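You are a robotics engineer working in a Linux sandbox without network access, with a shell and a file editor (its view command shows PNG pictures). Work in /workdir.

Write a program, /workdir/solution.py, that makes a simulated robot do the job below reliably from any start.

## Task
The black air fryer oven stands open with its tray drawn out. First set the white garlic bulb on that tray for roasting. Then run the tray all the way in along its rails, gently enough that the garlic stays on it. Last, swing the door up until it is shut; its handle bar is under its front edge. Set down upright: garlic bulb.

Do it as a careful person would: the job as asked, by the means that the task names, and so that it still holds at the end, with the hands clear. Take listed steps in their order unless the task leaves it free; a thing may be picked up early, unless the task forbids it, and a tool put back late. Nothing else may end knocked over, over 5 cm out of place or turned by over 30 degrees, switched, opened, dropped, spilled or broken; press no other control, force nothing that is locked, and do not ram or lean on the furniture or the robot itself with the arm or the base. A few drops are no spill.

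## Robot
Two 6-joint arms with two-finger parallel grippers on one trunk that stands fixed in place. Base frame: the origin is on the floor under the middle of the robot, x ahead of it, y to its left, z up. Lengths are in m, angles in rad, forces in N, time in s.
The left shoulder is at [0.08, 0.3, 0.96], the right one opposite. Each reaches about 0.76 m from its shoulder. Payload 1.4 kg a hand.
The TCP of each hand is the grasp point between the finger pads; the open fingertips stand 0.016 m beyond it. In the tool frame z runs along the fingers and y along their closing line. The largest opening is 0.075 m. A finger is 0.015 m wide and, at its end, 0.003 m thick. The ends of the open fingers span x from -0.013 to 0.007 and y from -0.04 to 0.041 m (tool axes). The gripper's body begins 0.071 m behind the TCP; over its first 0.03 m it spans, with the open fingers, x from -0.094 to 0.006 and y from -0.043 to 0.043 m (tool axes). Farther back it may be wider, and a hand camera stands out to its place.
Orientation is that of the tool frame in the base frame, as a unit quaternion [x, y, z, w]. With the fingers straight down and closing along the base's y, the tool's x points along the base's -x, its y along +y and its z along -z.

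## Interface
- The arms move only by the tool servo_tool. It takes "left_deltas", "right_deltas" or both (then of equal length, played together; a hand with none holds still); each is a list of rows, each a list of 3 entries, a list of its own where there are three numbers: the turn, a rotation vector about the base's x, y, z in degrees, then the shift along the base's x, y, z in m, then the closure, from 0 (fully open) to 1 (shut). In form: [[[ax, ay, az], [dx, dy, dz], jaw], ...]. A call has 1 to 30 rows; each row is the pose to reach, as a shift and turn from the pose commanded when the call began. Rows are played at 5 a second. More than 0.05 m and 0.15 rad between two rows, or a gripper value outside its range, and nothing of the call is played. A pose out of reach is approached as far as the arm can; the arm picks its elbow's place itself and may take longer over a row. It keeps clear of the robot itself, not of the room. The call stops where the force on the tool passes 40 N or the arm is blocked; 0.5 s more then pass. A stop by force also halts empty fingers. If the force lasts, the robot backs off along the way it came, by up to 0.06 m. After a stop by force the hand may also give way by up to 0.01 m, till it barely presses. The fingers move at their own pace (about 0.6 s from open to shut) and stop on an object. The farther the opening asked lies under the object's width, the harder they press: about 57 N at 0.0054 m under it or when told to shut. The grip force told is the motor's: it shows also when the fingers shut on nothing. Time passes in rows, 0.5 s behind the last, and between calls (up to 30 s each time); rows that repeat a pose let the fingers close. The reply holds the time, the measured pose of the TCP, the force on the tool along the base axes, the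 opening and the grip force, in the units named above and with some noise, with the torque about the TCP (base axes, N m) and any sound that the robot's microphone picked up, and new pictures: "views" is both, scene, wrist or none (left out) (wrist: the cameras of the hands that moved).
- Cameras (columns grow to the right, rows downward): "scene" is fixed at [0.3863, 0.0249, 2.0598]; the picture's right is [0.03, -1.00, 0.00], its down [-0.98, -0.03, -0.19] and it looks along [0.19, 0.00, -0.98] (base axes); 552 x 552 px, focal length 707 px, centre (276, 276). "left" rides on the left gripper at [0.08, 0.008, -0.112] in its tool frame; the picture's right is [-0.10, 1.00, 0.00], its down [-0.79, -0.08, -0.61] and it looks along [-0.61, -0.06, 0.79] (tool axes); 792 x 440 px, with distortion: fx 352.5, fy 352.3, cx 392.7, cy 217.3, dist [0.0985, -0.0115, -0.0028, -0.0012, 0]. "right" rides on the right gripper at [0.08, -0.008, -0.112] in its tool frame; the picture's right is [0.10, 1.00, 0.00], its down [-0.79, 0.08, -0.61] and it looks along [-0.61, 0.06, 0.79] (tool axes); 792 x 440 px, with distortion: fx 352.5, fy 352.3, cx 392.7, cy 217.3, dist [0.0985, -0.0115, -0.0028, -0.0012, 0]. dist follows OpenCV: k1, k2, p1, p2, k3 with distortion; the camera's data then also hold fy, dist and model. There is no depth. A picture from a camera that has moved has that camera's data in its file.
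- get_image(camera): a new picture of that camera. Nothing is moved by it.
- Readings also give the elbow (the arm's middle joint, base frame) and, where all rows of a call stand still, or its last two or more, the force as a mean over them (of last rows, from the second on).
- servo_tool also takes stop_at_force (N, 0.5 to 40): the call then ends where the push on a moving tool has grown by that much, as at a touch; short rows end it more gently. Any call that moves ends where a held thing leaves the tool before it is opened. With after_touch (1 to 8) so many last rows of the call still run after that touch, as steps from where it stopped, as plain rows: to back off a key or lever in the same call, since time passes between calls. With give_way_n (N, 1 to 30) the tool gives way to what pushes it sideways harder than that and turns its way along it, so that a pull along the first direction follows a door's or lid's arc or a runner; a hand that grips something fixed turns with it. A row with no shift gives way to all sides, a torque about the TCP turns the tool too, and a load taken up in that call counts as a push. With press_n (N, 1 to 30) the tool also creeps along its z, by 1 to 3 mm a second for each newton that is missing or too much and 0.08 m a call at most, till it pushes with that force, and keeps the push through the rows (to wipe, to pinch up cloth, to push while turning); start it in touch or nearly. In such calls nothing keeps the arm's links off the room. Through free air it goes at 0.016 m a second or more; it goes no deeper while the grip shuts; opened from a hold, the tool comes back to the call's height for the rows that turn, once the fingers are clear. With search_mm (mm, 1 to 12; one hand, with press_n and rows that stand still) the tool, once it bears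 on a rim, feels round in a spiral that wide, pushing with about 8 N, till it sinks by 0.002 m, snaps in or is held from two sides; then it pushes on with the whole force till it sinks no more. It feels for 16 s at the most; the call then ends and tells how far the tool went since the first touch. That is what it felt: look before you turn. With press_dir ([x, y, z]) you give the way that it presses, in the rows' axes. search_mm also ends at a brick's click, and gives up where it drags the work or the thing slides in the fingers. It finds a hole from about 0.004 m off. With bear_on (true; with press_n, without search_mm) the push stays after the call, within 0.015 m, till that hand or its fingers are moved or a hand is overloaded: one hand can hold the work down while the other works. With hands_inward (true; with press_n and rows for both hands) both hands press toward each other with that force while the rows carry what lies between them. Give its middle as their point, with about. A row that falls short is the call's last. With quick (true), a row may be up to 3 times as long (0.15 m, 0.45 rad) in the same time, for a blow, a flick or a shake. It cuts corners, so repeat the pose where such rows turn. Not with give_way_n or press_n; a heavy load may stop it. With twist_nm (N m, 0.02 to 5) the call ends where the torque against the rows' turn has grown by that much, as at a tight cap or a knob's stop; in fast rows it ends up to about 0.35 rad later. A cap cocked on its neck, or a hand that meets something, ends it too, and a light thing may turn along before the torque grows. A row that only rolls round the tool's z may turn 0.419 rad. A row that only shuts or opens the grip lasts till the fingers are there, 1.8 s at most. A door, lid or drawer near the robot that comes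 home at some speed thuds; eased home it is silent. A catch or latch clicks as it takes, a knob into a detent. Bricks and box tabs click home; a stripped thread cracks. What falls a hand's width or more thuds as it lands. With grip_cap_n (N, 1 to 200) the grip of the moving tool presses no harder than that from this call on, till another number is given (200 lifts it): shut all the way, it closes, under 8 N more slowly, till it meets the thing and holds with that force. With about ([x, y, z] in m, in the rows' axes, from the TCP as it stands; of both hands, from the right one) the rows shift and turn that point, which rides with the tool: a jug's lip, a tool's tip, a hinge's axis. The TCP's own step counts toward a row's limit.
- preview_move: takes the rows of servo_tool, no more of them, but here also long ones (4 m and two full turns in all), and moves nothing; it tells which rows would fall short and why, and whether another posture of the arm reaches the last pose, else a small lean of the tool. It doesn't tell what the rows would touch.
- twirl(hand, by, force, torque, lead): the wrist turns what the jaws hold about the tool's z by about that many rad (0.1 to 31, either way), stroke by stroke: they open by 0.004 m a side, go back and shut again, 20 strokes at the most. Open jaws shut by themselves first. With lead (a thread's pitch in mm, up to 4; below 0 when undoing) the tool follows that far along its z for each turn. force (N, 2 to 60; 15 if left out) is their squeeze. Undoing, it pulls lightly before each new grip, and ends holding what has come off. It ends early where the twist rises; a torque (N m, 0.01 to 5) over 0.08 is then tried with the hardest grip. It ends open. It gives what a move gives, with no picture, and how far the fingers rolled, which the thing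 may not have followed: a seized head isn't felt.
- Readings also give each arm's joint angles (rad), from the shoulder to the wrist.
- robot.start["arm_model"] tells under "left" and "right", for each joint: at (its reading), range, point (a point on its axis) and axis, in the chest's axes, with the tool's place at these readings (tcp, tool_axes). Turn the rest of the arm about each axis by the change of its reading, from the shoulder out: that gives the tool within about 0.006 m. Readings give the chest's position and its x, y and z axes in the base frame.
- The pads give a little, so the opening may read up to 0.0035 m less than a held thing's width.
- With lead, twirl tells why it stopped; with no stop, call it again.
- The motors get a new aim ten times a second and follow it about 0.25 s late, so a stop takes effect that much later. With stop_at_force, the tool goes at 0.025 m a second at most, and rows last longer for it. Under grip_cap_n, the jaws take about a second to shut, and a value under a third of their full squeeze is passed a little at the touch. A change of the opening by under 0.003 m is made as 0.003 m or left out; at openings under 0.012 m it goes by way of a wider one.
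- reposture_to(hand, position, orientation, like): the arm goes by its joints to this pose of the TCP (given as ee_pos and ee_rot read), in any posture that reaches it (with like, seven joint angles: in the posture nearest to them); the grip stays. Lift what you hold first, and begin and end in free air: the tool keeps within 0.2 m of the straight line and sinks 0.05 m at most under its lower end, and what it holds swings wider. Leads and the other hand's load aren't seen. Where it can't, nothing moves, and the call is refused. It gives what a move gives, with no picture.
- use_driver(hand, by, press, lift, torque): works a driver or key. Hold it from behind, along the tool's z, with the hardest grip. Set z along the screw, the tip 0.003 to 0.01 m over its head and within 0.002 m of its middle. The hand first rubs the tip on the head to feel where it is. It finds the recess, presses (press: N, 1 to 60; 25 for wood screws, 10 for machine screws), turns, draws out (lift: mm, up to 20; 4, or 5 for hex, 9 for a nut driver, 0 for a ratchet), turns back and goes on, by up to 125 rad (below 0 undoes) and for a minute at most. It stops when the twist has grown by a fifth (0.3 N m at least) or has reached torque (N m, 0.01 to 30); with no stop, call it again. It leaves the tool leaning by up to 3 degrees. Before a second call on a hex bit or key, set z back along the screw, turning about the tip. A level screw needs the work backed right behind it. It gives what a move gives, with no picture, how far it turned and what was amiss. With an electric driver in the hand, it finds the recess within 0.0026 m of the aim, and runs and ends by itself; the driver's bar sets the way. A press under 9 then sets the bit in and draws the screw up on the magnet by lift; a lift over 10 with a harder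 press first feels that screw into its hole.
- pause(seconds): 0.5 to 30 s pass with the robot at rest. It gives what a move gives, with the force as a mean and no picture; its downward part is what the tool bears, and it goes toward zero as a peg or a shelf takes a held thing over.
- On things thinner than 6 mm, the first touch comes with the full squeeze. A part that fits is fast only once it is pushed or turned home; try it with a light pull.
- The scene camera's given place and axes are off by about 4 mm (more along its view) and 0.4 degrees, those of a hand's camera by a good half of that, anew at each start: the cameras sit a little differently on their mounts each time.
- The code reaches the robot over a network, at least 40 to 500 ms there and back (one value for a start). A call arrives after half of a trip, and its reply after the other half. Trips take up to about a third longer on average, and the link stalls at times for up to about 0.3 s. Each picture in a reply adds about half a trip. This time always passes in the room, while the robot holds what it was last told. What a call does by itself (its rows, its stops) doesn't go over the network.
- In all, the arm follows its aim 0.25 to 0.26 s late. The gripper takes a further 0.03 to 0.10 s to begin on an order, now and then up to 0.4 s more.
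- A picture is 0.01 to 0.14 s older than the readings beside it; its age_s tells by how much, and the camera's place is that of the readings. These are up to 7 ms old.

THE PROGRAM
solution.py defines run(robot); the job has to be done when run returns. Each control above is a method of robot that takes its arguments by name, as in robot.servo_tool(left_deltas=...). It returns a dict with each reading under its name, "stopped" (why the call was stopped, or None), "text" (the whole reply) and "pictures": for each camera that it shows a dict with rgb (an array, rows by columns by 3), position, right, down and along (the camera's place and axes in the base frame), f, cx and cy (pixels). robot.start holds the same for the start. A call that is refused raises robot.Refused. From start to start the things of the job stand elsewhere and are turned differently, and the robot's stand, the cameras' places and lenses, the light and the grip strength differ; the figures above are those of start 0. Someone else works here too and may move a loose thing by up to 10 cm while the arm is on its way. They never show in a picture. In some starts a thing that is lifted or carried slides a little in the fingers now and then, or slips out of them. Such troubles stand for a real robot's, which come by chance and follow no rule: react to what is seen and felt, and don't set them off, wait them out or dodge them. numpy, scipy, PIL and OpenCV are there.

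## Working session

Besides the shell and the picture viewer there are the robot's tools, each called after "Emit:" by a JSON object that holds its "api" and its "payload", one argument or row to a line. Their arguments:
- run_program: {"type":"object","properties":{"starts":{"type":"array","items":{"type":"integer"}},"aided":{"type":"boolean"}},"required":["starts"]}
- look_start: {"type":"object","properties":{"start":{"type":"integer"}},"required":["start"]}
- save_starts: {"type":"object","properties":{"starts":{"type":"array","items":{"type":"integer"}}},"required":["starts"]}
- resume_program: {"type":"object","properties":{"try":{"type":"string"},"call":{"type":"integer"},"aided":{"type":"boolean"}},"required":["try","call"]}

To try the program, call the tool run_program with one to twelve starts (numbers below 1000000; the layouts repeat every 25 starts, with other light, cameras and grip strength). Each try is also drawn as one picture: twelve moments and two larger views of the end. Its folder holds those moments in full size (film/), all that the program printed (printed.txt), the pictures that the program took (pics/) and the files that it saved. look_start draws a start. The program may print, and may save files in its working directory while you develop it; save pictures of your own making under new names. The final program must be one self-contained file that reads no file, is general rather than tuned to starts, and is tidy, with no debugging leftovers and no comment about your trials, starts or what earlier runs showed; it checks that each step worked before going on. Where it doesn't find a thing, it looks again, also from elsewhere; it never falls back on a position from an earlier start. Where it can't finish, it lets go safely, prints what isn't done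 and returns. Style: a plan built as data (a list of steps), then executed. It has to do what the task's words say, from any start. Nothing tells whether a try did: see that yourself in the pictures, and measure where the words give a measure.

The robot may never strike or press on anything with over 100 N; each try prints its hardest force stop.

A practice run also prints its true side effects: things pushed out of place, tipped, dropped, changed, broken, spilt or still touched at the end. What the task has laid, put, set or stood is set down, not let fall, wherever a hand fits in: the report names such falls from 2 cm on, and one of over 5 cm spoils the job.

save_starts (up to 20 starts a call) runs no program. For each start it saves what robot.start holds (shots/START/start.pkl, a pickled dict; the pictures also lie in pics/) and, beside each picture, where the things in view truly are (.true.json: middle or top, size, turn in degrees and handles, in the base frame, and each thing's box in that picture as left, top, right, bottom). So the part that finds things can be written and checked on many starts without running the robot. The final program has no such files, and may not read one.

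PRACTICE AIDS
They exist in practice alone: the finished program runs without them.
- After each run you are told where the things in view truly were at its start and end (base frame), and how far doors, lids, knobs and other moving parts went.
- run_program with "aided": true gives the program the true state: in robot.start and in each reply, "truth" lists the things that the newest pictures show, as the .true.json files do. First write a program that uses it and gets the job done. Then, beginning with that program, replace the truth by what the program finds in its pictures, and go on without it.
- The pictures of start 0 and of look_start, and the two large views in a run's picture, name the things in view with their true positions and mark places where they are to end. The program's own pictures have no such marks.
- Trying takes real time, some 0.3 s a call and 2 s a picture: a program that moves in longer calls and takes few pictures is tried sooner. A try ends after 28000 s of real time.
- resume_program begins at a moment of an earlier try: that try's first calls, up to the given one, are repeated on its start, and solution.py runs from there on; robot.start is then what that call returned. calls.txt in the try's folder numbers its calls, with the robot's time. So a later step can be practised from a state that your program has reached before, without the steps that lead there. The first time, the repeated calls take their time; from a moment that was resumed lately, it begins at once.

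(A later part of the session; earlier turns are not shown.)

```bash
cd /workdir/dev; cat p2_vision.py
```

```text
# ---------------------------------------------------------------- pictures

def sample(image, pixels):
    return ndimage.map_coordinates(image, [pixels[..., 1], pixels[..., 0]], order=1)


def gradient(image, blur):
    return [ndimage.gaussian_filter(image, blur, order=order) * blur for order in ((0, 1), (1, 0))]


def whiteness(rgb):
    """High on the garlic; low on the yellow stone and on everything dark."""
    return rgb[..., 2] - 0.55 * rgb[..., 1]


def yellowness(rgb):
    return np.log((rgb[..., 1] + 8) / (rgb[..., 2] + 8))


def redness(rgb):
    return np.log((rgb[..., 0] + 8) / (rgb[..., 1] + 8))


class View:
    """A picture with its camera."""

    def __init__(self, picture):
        self.rgb = np.asarray(picture["rgb"], np.float32)
        self.grey = np.log(self.rgb.mean(2) + 20)
        self.eye = np.array(picture["position"], float)
        axes = np.array([picture[key] for key in ("right", "down", "along")]).T
        self.axes = Rotation.from_matrix(axes).as_matrix()
        self.focal = np.array([picture["f"], picture.get("fy", picture["f"])])
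        self.centre = np.array([picture["cx"], picture["cy"]])
        self.lens = np.array(picture.get("dist", np.zeros(5)), float)
        self.free = np.ones(self.grey.shape, np.float32)

    def project(self, points):
        local = (np.asarray(points) - self.eye) @ self.axes
        depth = np.maximum(local[..., 2], 1e-3)
        x, y = local[..., 0] / depth, local[..., 1] / depth
        r = np.minimum(x * x + y * y, 3.0)
        k1, k2, p1, p2, k3 = self.lens
        gain = 1 + r * (k1 + r * (k2 + r * k3))
        bent = [x * gain + 2 * p1 * x * y + p2 * (r + 2 * x * x),
                y * gain + 2 * p2 * x * y + p1 * (r + 2 * y * y)]
        return np.stack(bent, -1) * self.focal + self.centre

    def rays(self, pixels):
        flat = (np.reshape(pixels, (-1, 1, 2)) - self.centre) / self.focal
        flat = cv2.undistortPoints(flat, np.eye(3), self.lens).reshape(-1, 2)
        return unit(np.c_[flat, np.ones(len(flat))]) @ self.axes.T

    def hide(self, points, margin=9):
        """Leave the convex outline of these points out of all fits."""
        pixels = np.clip(self.project(points), -5000, 5000).astype(np.int32)
        outline = cv2.convexHull(pixels)
        cv2.fillConvexPoly(self.free, outline, 0.0)
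        cv2.polylines(self.free, [outline], True, 0.0, 2 * margin)

    def move(self, rotation, about, shift):
        self.axes = rotation @ self.axes
        self.eye = about + rotation @ (self.eye - about) + shift


class Plan:
    """The scene picture redrawn from straight above, true to scale at one height."""
    STEP = 0.002

    def __init__(self, view, height):
        self.xs = np.arange(0.3, 1.05, self.STEP)
        self.ys = np.arange(-0.7, 0.65, self.STEP)
        self.points = grid(self.xs, self.ys, [height]).reshape(len(self.xs), -1, 3)
        pixels = view.project(self.points).astype(np.float32)
        self.rgb = cv2.remap(view.rgb, pixels, None, cv2.INTER_LINEAR, borderMode=cv2.BORDER_REPLICATE)
        self.seen = sample(view.free, pixels) > 0.5


def edge_pieces(view, edges):
    """Straight edges (end, end, weight) cut into the pieces that the picture shows, six points each."""
    points, tangents, weights = [], [], []
    for a, b, weight in edges:
        pieces = max(1, round(np.linalg.norm(b - a) / 0.03))
        for piece in a + (np.arange(6 * pieces) + 0.5).reshape(-1, 6, 1) / (6 * pieces) * (b - a):
            pixels = view.project(piece)
            if sample(view.free, pixels).min() > 0.5:
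                points.append(piece)
                tangents.append(unit(view.project(piece + 1e-3 * unit(b - a)) - pixels))
                weights.append(weight / pieces)
    return np.array(points), np.array(tangents), np.array(weights)


def align_edges(view, edges, reach, step):
    """The shift, within reach, that lays the edges on the picture, and how well they then match."""
    points, tangents, weights = edge_pieces(view, edges)
    shift, limits = np.zeros(3), np.asarray(reach, float)
    if len(points) < 4:
        return shift, 0.0
    pixels_per_metre = view.focal[0] / np.linalg.norm(points - view.eye, axis=-1).mean()
    for _ in range(3):
        du, dv = (slope * view.free for slope in gradient(view.grey, max(1.0, 0.7 * step * pixels_per_metre)))
        shifts = shift + grid(*[span(limit, step) for limit in limits])
        pixels = view.project(points + shifts[:, None, None])
        across = sample(du, pixels) * tangents[..., 1] - sample(dv, pixels) * tangents[..., 0]
        match = np.abs((across / (np.abs(across) + 0.06)).mean(2)) @ weights / weights.sum()
        best = np.argmax(match - 0.03 * (shifts ** 2).sum(1) / np.max(reach) ** 2)
        shift, limits, step = shifts[best], 1.6 * step * (limits > 0), 0.4 * step
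    return shift, match[best]


def finger_edges(opening):
    """The edges of both fingers that their own camera sees, in tool axes."""
    edges = []
    for side in (-1, 1):
        for line in FINGER_LINES:
            points = (np.array(line) + opening / 2 * Y) * [1, side, 1]
            edges += [(a, b, 1.0) for a, b in zip(points, points[1:])]
    return edges


def tube_edges(a, b, radius, eye, weight):
    side = radius * unit(np.cross(b - a, a - eye))
    return [(a + side, b + side, weight), (a - side, b - side, weight)]


def handle_edges(oven, eye):
    ends = (-BAR_HALF_LENGTH, BAR_HALF_LENGTH)
    edges = tube_edges(*(oven.on_door(BAR_ALONG, 0.85 * y, BAR_OUT) for y in ends), BAR_RADIUS, eye, 2.0)
    for y in ends:
        post = (oven.on_door(BAR_ALONG, y, out) for out in (DOOR_OUTER + 0.006, BAR_OUT - 0.008))
        edges += tube_edges(*post, BAR_RADIUS, eye, 1.0)
    return edges


def door_end_edges(oven, eye):
    corners = [oven.on_door(DOOR_LENGTH, side * DOOR_HALF_WIDTH, out)
               for side, out in ((-1, DOOR_INNER), (1, DOOR_INNER), (1, DOOR_OUTER), (-1, DOOR_OUTER))]
    return [(corners[i - 1], corners[i], weight) for i, weight in enumerate((0.5, 1.5, 0.5, 1.5))]


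def tray_front_edges(oven, eye):
    corners = [oven.on_tray(0.005, side * TRAY_HALF_WIDTH, z)
               for side, z in ((-1, TRAY_RIM), (1, TRAY_RIM), (1, TRAY_BOTTOM), (-1, TRAY_BOTTOM))]
    return [(corners[i - 1], corners[i], weight) for i, weight in enumerate((0.5, 1.0, 0.5, 1.0))]


def door_plan_edges(oven):
    """The edges of the open door and of its window that show from above."""
    def at(along, y):
        return oven.on_door(along, y, DOOR_INNER)
    edges = []
    for top, half in ((DOOR_LENGTH, DOOR_HALF_WIDTH), (WINDOW_TOP, WINDOW_HALF_WIDTH)):
        edges.append((at(top, -half), at(top, half), 2.0))
        edges += [(at(0.15, y), at(top, y), 1.0) for y in (-half, half)]
    return edges


def find_oven(view):
    """The open oven in the scene picture, or None."""
    plan = Plan(view, COUNTER_Z + 0.055)
    red = ndimage.uniform_filter(plan.rgb[..., 0], 3)
    dark = np.clip(0.65 - red / np.percentile(red[plan.seen], 75), -0.3, 0.3)
    dark = (dark * plan.seen)[::2, ::2].astype(np.float32)
    offsets = grid(span(0.3, 2 * plan.STEP), span(0.3, 2 * plan.STEP), [0.0])
    side = round(np.sqrt(len(offsets)))
    candidates = []
    for yaw in np.radians(span(24, 3)):
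        x, y, _ = (offsets @ turn(yaw * Z)).T
        x, y = x + DOOR_LENGTH * np.sin(DOOR_OPEN), np.abs(y) - DOOR_HALF_WIDTH
        depth = np.minimum(x, -y)
        kernel = (np.sign(depth) * (np.abs(depth) < 0.028) * (x < 0.2)).reshape(side, side)
        match = cv2.filter2D(dark, -1, kernel.astype(np.float32), borderType=cv2.BORDER_CONSTANT)
        x, y, _ = plan.points[::2, ::2][np.unravel_index(match.argmax(), match.shape)]
        candidates.append((match.max(), yaw, np.array([x, y, COUNTER_Z])))
    _, rough_yaw, origin = max(candidates, key=lambda c: c[0])
    front = Oven(origin, rough_yaw).world(-0.22 * X)
    best, best_match = None, 0.2
    for yaw in rough_yaw + np.radians(span(4, 0.5)):
        oven = Oven(front + 0.22 * turn(yaw * Z) @ X, yaw)
        shift, match = align_edges(view, door_plan_edges(oven), (0.016, 0.016, 0), 0.002)
        if match > best_match:
            best, best_match = Oven(oven.origin + shift, yaw), match
    return best


def room_tilt(view, oven, doubt):
    """The turn that lays the picture's straight lines along the room's axes or, near the door, along the door's."""
    grey = (255 * (view.rgb.mean(2) / 255) ** 0.7).astype(np.uint8)
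    lines = cv2.createLineSegmentDetector().detect(grey)[0]
    a, b = np.reshape([] if lines is None else lines, (-1, 2, 2)).astype(float).transpose(1, 0, 2)
    length = np.linalg.norm(b - a, axis=1)
    keep = (length > 22) & (sample(view.free, (3 * a + b) / 4) * sample(view.free, (a + 3 * b) / 4) > 0.5)
    if keep.sum() < 6:
        return np.zeros(3)
    a, b, weight = view.rays(a[keep]), view.rays(b[keep]), np.minimum(length[keep] - 20, 120) / 40
    normals = unit(np.cross(a, b))
    door = oven.on_door(*grid(np.linspace(0, DOOR_LENGTH, 20), span(DOOR_HALF_WIDTH, 0.015), [0, 0.02, 0.04]).T)
    off_door = (unit(a + b) @ unit(door - view.eye).T).max(1) < np.cos(2 * doubt)
    directions = np.c_[oven.axes, oven.axes @ turn(-oven.door * Y)]
    barred = np.outer(off_door, [0, 0, 0, 1, 1, 1])

    def misfit(vectors):
        return (np.abs(normals @ np.swapaxes(turn(vectors), -1, -2) @ directions) + barred).min(-1)

    tilts = grid(*[span(3 * doubt, doubt / 4)] * 3)
    votes = np.exp(-(misfit(tilts) / 0.015) ** 2) @ weight
    best = tilts[np.argmax(votes - 0.5 * (tilts ** 2).sum(1) / doubt ** 2)]
    for width in (0.02, 0.01):
        def residuals(v):
            return np.r_[np.sqrt(weight) * np.tanh(misfit(v) / width), 0.5 * v / doubt]
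        best = least_squares(residuals, best).x
    return best


def garlic_outline(view, waist, axis):
    """Points along the garlic's outline in the picture, with their outward normals."""
    u = unit(np.cross(axis, [0.3, 0.9, 0.1]))
    angles = np.linspace(0, 2 * np.pi, 24, endpoint=False)
    circle = np.outer(np.cos(angles), u) + np.outer(np.sin(angles), np.cross(axis, u))
    radii, heights = GARLIC_RINGS.T[:, :, None, None]
    rings = view.project(waist + radii * circle + (heights - GARLIC_WAIST) * axis).astype(np.float32)
    body, stem = (cv2.convexHull(part.reshape(-1, 2)).reshape(-1, 2) for part in (rings[:4], rings[3:]))
    spacing = cv2.arcLength(body, True) / 70
    points, normals = [], []
    for hull, other in ((body, stem), (stem, body)):
        sides = np.roll(hull, -1, 0) - hull
        ends = np.cumsum(np.linalg.norm(sides, axis=1))
        walked = np.arange(spacing / 2, ends[-1], spacing)
        index = np.searchsorted(ends, walked)
        along = unit(sides[index])
        on_hull = hull[index] + sides[index] - along * (ends[index] - walked)[:, None]
        outward = along[:, ::-1] * [1, -1]
        outer = [cv2.pointPolygonTest(other, tuple(p), False) < 0 for p in (on_hull + outward).tolist()]
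        points.append(on_hull[outer])
        normals.append(outward[outer])
    return np.concatenate(points), np.concatenate(normals)


def outline_matcher(view, blur):
    """Rates outlines by how much paler than stone, or lighter than shade, they are inside."""
    hidden = ndimage.binary_dilation(ndimage.uniform_filter(redness(view.rgb), 3) > 0.8, iterations=4)
    slopes = [gradient(image, blur) for image in (yellowness(view.rgb), -np.log(view.rgb[..., 2] + 10))]

    def match(points, normals):
        yellower, darker = (sample(du, points) * normals[:, 0] + sample(dv, points) * normals[:, 1]
                            for du, dv in slopes)
        step = np.maximum(yellower, 0.2 * darker - 0.01 * blur) * (1 - sample(hidden.view(np.uint8), points))
        return (step / (np.abs(step) + 0.035)).mean(-1)
    return match


def place_outlines(view, near, reach, axes):
    """For each way that the garlic might lie, about where near a place it best fits the picture."""
    matcher = outline_matcher(view, 2.5)
    distance = np.linalg.norm(near - view.eye)
    middle = view.project(near)
    slides = grid(*[span(reach / distance * view.focal[0], 3.0)] * 2)
    scales = np.exp(span(min(reach / distance, 0.2), 0.05))
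    bulbs = []
    for axis in axes:
        points, normals = garlic_outline(view, near, axis)
        match = np.array([matcher(middle + scale * (points[::2] - middle) + slides[:, None], normals[::2])
                          for scale in scales])
        scale, slide = np.unravel_index(match.argmax(), match.shape)
        waist = view.eye + view.rays(middle + slides[slide])[0] * distance / scales[scale]
        bulbs.append(Bulb(waist, axis, match.max()))
    return bulbs


def polish(view, bulbs):
    """These poses of the garlic, each shifted till its outline fits best."""
    matcher = outline_matcher(view, 1.5)
    polished = []
    for bulb in bulbs:
        result = minimize(lambda shift: -matcher(*garlic_outline(view, bulb.waist + 0.002 * shift, bulb.axis)),
                          np.zeros(3), method="Nelder-Mead",
                          options={"initial_simplex": np.eye(4, 3), "xatol": 0.1, "fatol": 2e-3, "maxfev": 80})
        polished.append(Bulb(bulb.waist + 0.002 * result.x, bulb.axis, -result.fun))
    return polished


def fit_garlic(view, expected, reach):
    """The garlic in a picture, within reach of where it is expected."""
    return polish(view, place_outlines(view, expected.waist, reach, [expected.axis]))[0]


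def fit_lie(views, near, reach):
    """How the garlic lies, from pictures taken from different sides; where, by the first of them."""
    axes = np.vstack([Z, tipped_axis(*grid(np.arange(0, 360, 10), GARLIC_TILTS).T)])
    rough = [place_outlines(view, near, reach, axes) for view in views]
    ranked = np.argsort([-sum(bulb.match for bulb in bulbs) for bulbs in zip(*rough)])
    fits = [polish(view, [bulbs[i] for i in {0, *ranked[:12]}]) for view, bulbs in zip(views, rough)]
    lies = [bulbs[0]._replace(match=np.prod([max(bulb.match, 0) for bulb in bulbs]) ** (1 / len(views)))
            for bulbs in zip(*fits)]
    note('lies', [(int(tilt_of(b.axis).round()), int(heading(b.axis).round()), round(float(b.match), 3)) for b in sorted(lies, key=lambda b: -b.match)[:4] + lies[:1]])  #dbg
    return max(lies, key=lambda bulb: bulb.match + 0.015 * (bulb.axis[2] == 1))


def find_garlic(view, oven):
    """The garlic, seen from above on the oven or on the counter to its right, or None."""
    plan = Plan(view, COUNTER_Z + GARLIC_WAIST)
    offsets = grid(span(0.04, plan.STEP), span(0.04, plan.STEP))
    radius, angle = np.hypot(*offsets.T), np.arctan2(*offsets.T)
    side = round(np.sqrt(len(offsets)))

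    def mean(image, where):
        return cv2.filter2D(image, -1, (where / where.sum()).reshape(side, side).astype(np.float32))

    white, yellow = whiteness(plan.rgb), yellowness(plan.rgb)
    contrasts = []
    for direction in np.radians(np.arange(0, 360, 45)):
        sector = np.cos(angle - direction) > np.cos(np.pi / 8)
        contrasts.append(mean(white, sector & (radius > 0.006) & (radius < 0.022))
                         - mean(white, sector & (radius > 0.03) & (radius < 0.04)))
    pale = np.clip((np.percentile(yellow[plan.seen], 75) - mean(yellow, radius < 0.02)) / 0.15, 0, 1)
    x, y, _ = np.moveaxis(oven.local(plan.points), -1, 0)
    allowed = plan.seen & (y < DOOR_HALF_WIDTH) & (x > -0.32) & ((x < 0.1) | (y < -0.25))
    match = np.sort(contrasts, 0)[1:5].mean(0) / np.percentile(plan.rgb[plan.seen][:, 1], 75) * pale * allowed
    if match.max() < 0.12:
        return None
    rough = plan.points[np.unravel_index(match.argmax(), match.shape)]
    found = fit_garlic(view, Bulb(oven.resting(view.eye, rough)), 0.01)
    return found._replace(waist=oven.resting(view.eye, found.waist))


def find_berries(view):
    """Where red fruit lies on the counter."""
    plan = Plan(view, COUNTER_Z + 0.018)
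    red = ndimage.binary_opening((redness(plan.rgb) > 0.9) & plan.seen, iterations=3)
    labels, count = ndimage.label(red)
    return [plan.points[labels == label].mean(0) for label in range(1, count + 1)]
```

```bash
cd /workdir/dev; cat p3_hand.py
```

```text
# ---------------------------------------------------------------- hands

def block(low, high, count):
    return grid(*[np.linspace(*limits, n) for *limits, n in zip(low, high, count)])


def hand_shape(opening):
    """Points on the fingers, the gripper's body, the camera and the wrist, in tool axes."""
    fingers = np.concatenate([finger_shape(side, opening).reshape(4, 4, 3) for side in (-1, 1)], 1)
    return np.concatenate([fingers.reshape(-1, 3), (fingers[1] + fingers[2]) / 2,
                           block((-0.094, -0.043, -0.1), (0.006, 0.043, -0.071), (3, 4, 2)),
                           block((0.03, 0, -0.115), (0.06, 0, -0.115), (2, 1, 1)),
                           block((0.08, -0.02, -0.126), (0.106, 0.02, -0.108), (2, 3, 2)),
                           block((-0.085, -0.04, -0.26), (0.0, 0.04, -0.13), (2, 3, 5))])


def posture_axes(angles):
    """The tool's axes at the arm's angles that Hand.posture gives."""
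    way, forearm, bend, swing, roll = np.moveaxis(angles, -1, 0)
    wrist = Rotation.from_euler("YZX", np.stack([forearm + bend, swing, roll], -1), degrees=True).as_matrix()
    return turn(np.radians(way)[..., None] * Z) @ wrist @ attitude(0, 0)


class Hand:
    """One arm, moved in the scene camera's frame with the errors of its readings taken out.

    The errors are those of the six joints, and a further turn and shift of the tool.
    A Kalman filter learns them from what the hand's camera sees.
    """
    WRIST = np.array([-0.044, 0.0, -0.166])
    WRIST_LINK = 0.074
    LIMITS = np.array([[-140, -180, -69, -72, -114], [140, 180, 98, 72, 114]])
    DOUBTS = np.r_[np.radians([1.5, 4, 4.5, 5, 2.5, 3, 0.3, 0.3, 0.3]), 0.01, 0.01, 0.003]
    TURN_DRIFT = np.radians(np.repeat([0, 0.4, 0], [6, 3, 3]))
    SHIFT_DRIFT = np.repeat([0, 0.003], [9, 3])

    def __init__(self, robot, name):
        self.robot, self.name, self.reply = robot, name, robot.start
        self.aim = self.home = self.reading
        self.closure = 0.0
        joints = np.array(robot.start["arm_model"][name]["point"]) + robot.start["chest position"]
        self.column = np.r_[joints[0, :2], joints[1, 2]]
        self.shoulder_out = np.linalg.norm(joints[1] - self.column)
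        self.length = np.linalg.norm(joints[3] - joints[1]) + np.linalg.norm(joints[4] - joints[3])
        view = View(robot.start["pictures"][name])
        view.move(self.aim.axes.T, self.aim.position, -self.aim.position)
        self.mount = -align_edges(view, finger_edges(self.opening), (0.007, 0.007, 0.009), 0.001)[0]
        self.forget()

    @property
    def reading(self):
        return Pose(np.array(self.reply[f"{self.name}_ee_pos"]),
                    Rotation.from_quat(self.reply[f"{self.name}_ee_rot"]).as_matrix())

    @property
    def pose(self):
        position, axes = self.reading
        twist = self.errors @ self.levers(position, axes, position)
        return Pose(position + twist[3:], turn(twist[:3]) @ axes)

    @property
    def position(self):
        return self.pose.position

    @property
    def axes(self):
        return self.pose.axes

    @property
    def lag(self):
        return self.aim.position - self.reading.position

    @property
    def opening(self):
        return self.reply[f"{self.name}_gripper_width"]

    def holds(self, least_width):
        return self.opening > least_width and self.reply[f"{self.name}_grip_force"] > 3

    # ---- the arm's geometry

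    def as_read(self, position, axes):
        read = Pose(position, axes)
        for _ in range(2):
            twist = self.errors @ self.levers(*read, read.position)
            read = Pose(position - twist[..., 3:], turn(-twist[..., :3]) @ axes)
        return read

    def posture(self, position, axes):
        """How much farther the arm could stretch at these commands, and its angles in degrees:
        its heading, the forearm's pitch, and the wrist's bend, swing and roll."""
        wrist = position + axes @ self.WRIST - self.column
        outward = unit(wrist * [1, 1, 0])
        side, fingers = np.cross(Z, outward), axes[..., 2]
        link = unit(fingers - side * dot(side, fingers)[..., None])
        under = np.cross(side, link)
        arm = wrist - self.WRIST_LINK * link - self.shoulder_out * outward
        stretch = np.linalg.norm(arm, axis=-1)
        forearm = np.arccos(np.minimum(stretch / self.length, 1)) - np.arcsin(arm[..., 2] / stretch)
        angles = [np.arctan2(outward[..., 1], outward[..., 0]), forearm,
                  np.arctan2(-link[..., 2], dot(link, outward)) - forearm, np.arcsin(dot(side, fingers)),
                  np.arctan2(-dot(axes[..., 1], under), dot(axes[..., 0], under))]
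        return self.length - stretch, np.degrees(np.stack(angles, -1))

    def levers(self, position, axes, point):
        """For each error, how it turns the tool at these commands and shifts a point that rides with it."""
        way, forearm, bend, _, _ = np.moveaxis(self.posture(position, axes)[1], -1, 0)
        link, wrist = attitude(way, forearm + bend), position + axes @ self.WRIST
        side, bend_at = link[..., 1], wrist - self.WRIST_LINK * link[..., 2]
        elbow = bend_at - self.length / 2 * attitude(way, forearm)[..., 2]
        hinges = [(Z, self.column), (side, self.column), (side, elbow), (side, bend_at),
                  (link[..., 0], wrist), (axes[..., 2], wrist), (X, position), (Y, position), (Z, position)]
        levers = np.zeros((*np.shape(way), 12, 6))
        levers[..., 9:, 3:] = np.eye(3)
        for index, (axis, place) in enumerate(hinges):
            levers[..., index, :3], levers[..., index, 3:] = axis, np.cross(axis, point - place)
        return levers

    def spare_reach(self, position, axes):
        """How much farther the arm could stretch at these poses; far below zero where the wrist can't bend so."""
        spare, angles = self.posture(*self.as_read(position, axes))
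        return np.where(((self.LIMITS[0] < angles) & (angles < self.LIMITS[1])).all(-1), spare, -1.0)

    def within_reach(self, aim):
        position, axes = aim
        for _ in range(6):
            spare, angles = self.posture(position, axes)
            axes = posture_axes((angles + np.clip(angles, *self.LIMITS)) / 2)
            position = position - max(0.004 - spare, 0) * unit((position - self.column) * [1, 1, 0])
        return Pose(position, axes)

    # ---- moving

    def play(self, aims, **options):
        """Command these poses, one a row. True if the arm got through them."""
        aims = self.path(map(self.within_reach, aims), 0.24, 0.72)
        for first in range(0, len(aims), 30):
            part = aims[first:first + 30]
            rows = [[np.degrees(turn_vector(aim.axes @ self.aim.axes.T)).tolist(),
                     (aim.position - self.aim.position).tolist(), self.closure] for aim in part]
            self.reply = self.robot.servo_tool(**{f"{self.name}_deltas": rows}, **options)
            self.aim = part[-1]
            if self.reply["stopped"] or "out of reach" in self.reply["text"]:
                self.aim = self.reading
                return False
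        return True

    def path(self, goals, speed, turn_speed=0.6):
        """Commands, five a second, that lead through these goals."""
        aims, start = [], self.aim
        for goal in goals:
            shift, twist = goal.position - start.position, turn_vector(goal.axes @ start.axes.T)
            rows = int(np.ceil(max(5 * np.linalg.norm(shift) / speed, 5 * np.linalg.norm(twist) / turn_speed, 1)))
            aims += [Pose(start.position + part * shift, turn(part * twist) @ start.axes)
                     for part in np.arange(1, rows + 1) / rows]
            start = goal
        return aims

    def go(self, *poses, speed=0.15, **options):
        """Move through poses in straight lines."""
        return self.play(self.path([self.as_read(*pose) for pose in poses], speed), **options)

    def nudge(self, shift, twist=np.zeros(3), speed=0.05, **options):
        """Move on from the commanded pose, keeping the lead that overcomes the joints' friction."""
        goal = Pose(self.aim.position + shift, turn(twist) @ self.aim.axes)
        return self.play(self.path([goal], speed), **options)

    def ease(self, position, axes, within=0.003):
        """Bring the tool itself, which trails its command, to a pose close by.

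        It closes in from one side, since the joints stick when they have to turn back.
        """
        for _ in range(4):
            shift, twist = position - self.position, turn_vector(axes @ self.axes.T)
            distance = np.linalg.norm(shift)
            if distance < within or np.linalg.norm(self.lag) > 0.02:
                break
            if distance > 0.015:
                self.nudge(shift * (1 - 0.007 / distance), twist)
            else:
                self.nudge(shift, twist * (np.linalg.norm(twist) > 0.06))

    def grip(self, opening, force=GRIP_FORCE, rows=3):
        """Move the fingers, evenly over some rows."""
        for closure in np.linspace(self.closure, 1 - opening / FULL_OPENING, rows + 1)[1:]:
            self.closure = float(closure)
            self.play([self.aim], grip_cap_n=force)

    # ---- seeing

    def hide_in(self, view):
        """Leave the whole arm out of the scene picture's fits."""
        shape = self.position + hand_shape(self.opening) @ self.axes.T
        for part in (shape[:40], shape[40:64], shape[64:78], shape[78:]):
            view.hide(part, 4)
        wrist = self.position + self.axes @ self.WRIST
        view.hide(np.concatenate([end + block([-0.04] * 3, [0.04] * 3, [2] * 3)
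                                  for end in (wrist, self.reply[f"{self.name}_elbow"])]), 4)

    def look(self):
        self.play([self.aim], views="wrist")
        return self.view()

    def view(self):
        """The picture just taken by the hand's camera, placed as well as is now known."""
        position, axes = self.reading
        view = View(self.reply["pictures"][self.name])
        view.move(np.eye(3), position, axes @ self.mount)
        for part in (finger_shape(-1, self.opening), finger_shape(1, self.opening),
                     block((-0.09, -0.05, -0.1), (0.006, 0.05, -0.062), (2, 2, 2))):
            view.hide(position + part @ axes.T, 5)
        view.move(self.axes @ axes.T, position, self.position - position)
        return view

    def correct(self, levers, miss, noise, drift=0.0):
        """One step of the filter: what these levers make of the errors is off by miss."""
        doubts = self.doubts + np.eye(12) * drift ** 2
        gain = doubts @ levers @ np.linalg.inv(levers.T @ doubts @ levers + noise)
        self.errors, self.doubts = self.errors + gain @ miss, doubts - gain @ levers.T @ doubts

    def forget(self):
        """Go back to what is known before any look: the fingertips are near their readings, but not their turn."""
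        self.errors, self.doubts = np.zeros(12), np.diag(self.DOUBTS ** 2)
        levers = self.levers(*self.home, self.home.position)[:, 3:] * (self.SHIFT_DRIFT == 0)[:, None]
        self.correct(levers, np.zeros(3), 0.004 ** 2 * np.eye(3))

    def place(self, seen, expected, depth_doubt):
        """Take in that what the camera seems to see at one place is at another."""
        position, axes = self.reading
        depth = depth_doubt * (seen - position - axes @ CAMERA)
        self.correct(self.levers(position, axes, seen)[:, 3:], expected - seen,
                     0.001 ** 2 * np.eye(3) + np.outer(depth, depth), self.SHIFT_DRIFT)

    def level(self, oven, guess=None):
        """Correct the hand's turn by the straight lines in the picture just taken, which is then given."""
        view, levers = guess or self.view(), self.levers(*self.reading, self.position)[:, :3]
        doubt = max(np.sqrt(np.diag(levers.T @ self.doubts @ levers).max()), np.radians(2))
        miss = turn_vector(turn(room_tilt(view, oven, doubt)) @ view.axes @ self.view().axes.T)
        note('level', self.name, 'doubt', np.degrees(doubt), 'miss', np.degrees(miss).round(1))  #dbg
        self.correct(levers, miss, np.radians(0.3) ** 2 * np.eye(3), self.TURN_DRIFT)
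        return self.view()
```

```bash
cd /workdir/dev; cat p4_plan.py
```

```text
# ---------------------------------------------------------------- planning

Spot = namedtuple("Spot", "floor axis price")
Grip = namedtuple("Grip", "holds pitches width force")
Carry = namedtuple("Carry", "merit room hand grip hold pick_axes goal put_axes")

# Where the garlic's waist may lie in the hand, at which pitches of the hand, the least opening
# that holds it, and the squeeze. Shallow holds let the camera under the hand clear the counter
# with a flatter hand, which reaches farther. The tapering top gives hold enough only for dragging.
BY_WAIST = Grip(np.array([[-0.002, 0, 0.005], [0.003, 0, 0.008], [0.006, 0, 0.011]]),
                np.r_[24:46:2.0, 46:134:4.0], 0.036, 20)
BY_TOP = Grip(np.array([[0.025, 0, 0.018], [0.029, 0, 0.021]]), np.r_[20:29:2.0], 0.008, 6)
PUT_PITCHES = np.r_[0:20:4.0, 20:46:2.0, 46:90:4.0]
# Moves are rated by the room (m) that they leave, less prices for what else is wrong with them.
AMPLE, SCANT, BARE, HOPELESS = 0.014, 0.006, -0.004, -0.015


def box_distance(coordinates, low, high):
    beyond = [np.maximum(a - values, values - b) for values, a, b in zip(coordinates, low, high)]
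    return np.sqrt(sum(np.maximum(part, 0) ** 2 for part in beyond)) + np.minimum(np.maximum.reduce(beyond), 0)


def standoff(axes):
    """From a grasp back to the place where the hand waits and looks."""
    fingers = axes[..., 2]
    return -0.1 * unit(np.concatenate([fingers[..., :2], np.minimum(fingers[..., 2:], -0.6)], -1))


def merit_of(room):
    return room + 3 * np.minimum(room - SCANT, 0)


def cheapest(spots, least_price):
    spots = sorted(spots, key=lambda spot: spot.price)[:8]
    return [spot._replace(price=least_price + spot.price - spots[0].price) for spot in spots]


@dataclass
class Kitchen:
    """What has been seen, and the room that it leaves for a hand."""
    oven: Oven = None
    garlic: Bulb = None
    berries: list = field(default_factory=list)

    def clearance(self, points):
        """How far points are from the things around; floors may be passed more closely."""
        oven = self.oven
        x, y, z = np.ascontiguousarray(np.moveaxis(oven.local(points), -1, 0), np.float32)
        both_sides = (x, np.abs(y), z)
        sin, cos = float(np.sin(oven.door)), float(np.cos(oven.door))
        by_door = ((z - HINGE_Z) * cos - x * sin, np.abs(y), (HINGE_Z - z) * sin - x * cos)
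        front = TRAY_FRONT + oven.tray_in
        back, side = front + TRAY_DEPTH, TRAY_HALF_WIDTH
        distances = [
            box_distance((x, z), (COUNTER_EDGE, -9), (9, 0)) + 0.006,
            box_distance(both_sides, (front, -9, 0.03), (back, side, TRAY_FLOOR)) + 0.006,
            box_distance(both_sides, (front, -9, 0.03), (front + 0.01, side, TRAY_RIM)),
            box_distance(both_sides, (front, side - 0.01, 0.03), (back, side, TRAY_RIM)),
            box_distance(by_door, (0, -9, DOOR_INNER), (DOOR_LENGTH, DOOR_HALF_WIDTH, DOOR_OUTER + 0.008)),
            box_distance(by_door, (0, -9, 0), (DOOR_LENGTH, BAR_HALF_LENGTH + 0.01, 0.06)),
            box_distance(both_sides, (0, -9, -9), (OVEN_DEPTH, OVEN_HALF_WIDTH, OVEN_HEIGHT)),
            y - COUNTER_END]
        distances += [np.sqrt((x - a) ** 2 + (y - b) ** 2 + (z - c) ** 2) - 0.024
                      for a, b, c in map(oven.local, self.berries)]
        return np.minimum.reduce(distances)

    def room(self, hand, position, axes):
        """The least of the clearance and the spare reach on the way into these grasps, up to AMPLE."""
        room = np.minimum(0.7 * hand.spare_reach(position, axes), AMPLE)
        for part in (0, 0.25, 0.5):
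            open_ = room > HOPELESS
            points = ((position + part * standoff(axes))[open_][:, None]
                      + hand_shape(FULL_OPENING) @ np.swapaxes(axes[open_], -1, -2))
            room[open_] = np.minimum(room[open_], self.clearance(points).min(-1, initial=AMPLE))
        return room

    def grasps(self, hand, waist, pitches, yaws, holds=BY_WAIST.holds[:1]):
        """Tool axes at these pitches and yaws off the arm's heading; for each hold, their room and merit."""
        pitch, yaw = grid(pitches, yaws).T
        axes = attitude(heading(waist - hand.column) + yaw, pitch)
        room = np.array([self.room(hand, waist - axes @ hold, axes) for hold in holds])
        return axes, room, merit_of(room) - 2e-5 * (np.abs(yaw) + np.abs(pitch - 42))

    def tray_spots(self):
        return [Spot(self.oven.on_tray(back, y, TRAY_FLOOR), Z, 0.03 * np.hypot(back - 0.1, 0.5 * y))
                for back, y in product((0.052, 0.065, 0.08, 0.095), span(0.1, 0.05))]

    def counter_floors(self):
        """The free places on the counter beside the door, a safe way from its edge."""
        around = 0.035 * attitude(np.arange(0, 360, 30), 0)[..., 2] + 0.035 * Z
        floors = self.oven.world(grid(COUNTER_EDGE + np.arange(0.07, 0.14, 0.02), np.arange(-0.45, -0.24, 0.02), [0]))
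        return [floor for floor in floors if self.clearance(floor + around).min() > 0.02]

    def relay_spots(self, left):
        """Where the left hand, which reaches the tray best, can take over the upright garlic."""
        spots = []
        for floor in self.counter_floors():
            merit = self.grasps(left, floor + GARLIC_WAIST * Z, [34, 40], span(36, 12))[2]
            spots.append(Spot(floor, Z, -merit.reshape(2, -1).max(1).mean() - 0.03 * self.oven.local(floor)[0]))
        return cheapest(spots, 0.008)

    def nearer_spots(self, right):
        """Where a garlic that stands too far off to be lifted may be dragged to."""
        floors = self.garlic.waist - GARLIC_WAIST * Z - 0.05 * attitude(span(60, 15), 0)[..., 2]
        merits = [self.grasps(right, floor + GARLIC_WAIST * Z, [30, 34, 38], span(24, 8))[2].max() for floor in floors]
        return cheapest([Spot(floor, Z, -merit) for floor, merit in zip(floors, merits)], 0.005)

    def righting_spots(self, right):
        """Where and how a tipped garlic has to lie for the right hand to reach over it and turn it upright."""
        spots = []
        for floor, side in product(self.counter_floors(), (-1, 1)):
            yaws = side * np.array([104, 110, 116])
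            merit = self.grasps(right, floor + GARLIC_WAIST * Z, [110, 118, 126], yaws)[2]
            axis = tipped_axis(heading(floor - right.column) + yaws[1], tilt_of(self.garlic.axis))
            spots.append(Spot(floor, axis, -np.maximum(merit, -0.02).mean()))
        return cheapest(spots, 0.02)

    def best_carry(self, hand, spots, grip):
        """The grasp and the spot that leave the most room, and the garlic most nearly as it is wanted there."""
        best, holds = Carry(-np.inf, -np.inf, *[None] * 6), grip.holds
        pick_axes, pick_room, pick_merit = self.grasps(hand, self.garlic.waist, grip.pitches, span(128, 8), holds)
        held = self.garlic.axis @ pick_axes
        swing = np.linalg.norm(turn_vector(pick_axes @ hand.axes.T), axis=1)
        pick_merit -= 0.006 * held[:, 1] ** 2 + 0.008 * np.clip(swing, 0.1, 0.4) + holds[:, 2:]
        pick_merit[pick_room <= HOPELESS] = -np.inf
        picks = np.flatnonzero(pick_room.max(0) > HOPELESS)
        for floor, axis, price in spots if len(picks) else ():
            yaws = span(45, 9) if axis is Z else span(96, 8)
            put_axes, put_room, put_merit = self.grasps(hand, floor + GARLIC_WAIST * Z, PUT_PITCHES, yaws, holds)
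            lies = np.einsum("jab,ib->ija", put_axes, held[picks])
            lean = np.abs(tilt_of(lies) - tilt_of(axis))
            astray = np.degrees(np.arccos(np.clip(lies @ axis, -1, 1)))
            wrong = 2e-4 * (astray + lean) + 0.004 * np.maximum(lean - 18, 0) + price
            merit = pick_merit[:, picks, None] + put_merit[:, None] - wrong
            hold, pick, put = np.unravel_index(merit.argmax(), merit.shape)
            if merit.max() > best.merit:
                goal = Bulb(floor + waist_height(tilt_of(lies[pick, put])) * Z, lies[pick, put])
                best = Carry(merit.max(), min(pick_room[hold, picks[pick]], put_room[hold, put]),
                             hand, grip, holds[hold], pick_axes[picks[pick]], goal, put_axes[put])
        return best

    def next_carry(self, hands, left, right):
        """Onto the tray if that can be done well at once; else a step toward it, on the counter."""
        def best(spots, grip=BY_WAIST):
            return max((self.best_carry(hand, spots, grip) for hand in hands), key=lambda carry: carry.merit)

        relays = self.relay_spots(left)
        if tilt_of(self.garlic.axis) > 30:
            carries = [best(relays), best(self.righting_spots(right))]
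        else:
            carries = [best(self.tray_spots())]
            if all(np.linalg.norm((spot.floor - self.garlic.waist)[:2]) > 0.02 for spot in relays[:2]):
                carries.append(best(relays))
            if max(carry.room for carry in carries) < 0.004:
                carries.append(best(self.nearer_spots(right), BY_TOP))
        return max(carries, key=lambda carry: carry.merit)

    def lookouts(self, hand):
        """How well the hand's camera can see the garlic from two sides, and the two poses for that."""
        waist = self.garlic.waist
        back, yaw = grid([0, 0.02, 0.04], span(80, 8)).T
        axes = attitude(heading(waist - hand.column) + yaw, 45 - 250 * back)
        positions = waist + 0.06 * Z - (0.11 + back)[:, None] * unit(axes[..., 2] * [1, 1, 0])
        shape = positions[:, None] + hand_shape(FULL_OPENING) @ np.swapaxes(axes, -1, -2)
        sight_lines = np.linspace(waist, positions + axes @ CAMERA, 12)[3:]
        usable = np.flatnonzero((hand.spare_reach(positions, axes) > 0.01) & (self.clearance(shape).min(1) > 0.02)
                                & (self.clearance(sight_lines).min(0) > 0.015))
        pairs = [(-abs(yaw[b] - yaw[a] - 104) - 0.1 * abs(yaw[a] + yaw[b]) / 8 - 250 * (back[a] + back[b]), a, b)
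                 for a, b in product(usable, usable) if yaw[a] <= yaw[b]]
        merit, *pair = max(pairs, default=[-np.inf])
        return merit, [Pose(positions[i], axes[i]) for i in pair]

    def way(self, hand, start, goal, margin, held=None):
        """Poses from start to goal, lifted as far as the things on the way need."""
        positions = np.linspace(start.position, goal.position, 13)
        axes = posture_axes(np.linspace(hand.posture(*start)[1], hand.posture(*goal)[1], len(positions)))
        shape = hand_shape(hand.opening)
        if held is not None:
            shape = np.concatenate([shape, held + 0.025 * unit(grid(*[[-1, 0.01, 1]] * 3))])
        shape = shape @ np.swapaxes(axes, -1, -2)
        rises = np.arange(0, 0.13, 0.005)
        gaps = np.array([self.clearance((positions + rise * Z)[:, None] + shape).min(1) for rise in rises])
        rise = rises[(np.minimum(gaps, margin) - 0.01 * rises[:, None]).argmax(0)]
        heights = positions[:, 2] + rise
        needed = ndimage.maximum_filter(np.where(rise > 0, heights, 0), 5)
        positions[:, 2] = np.maximum(heights, needed)
        return list(map(Pose, positions, axes))
```

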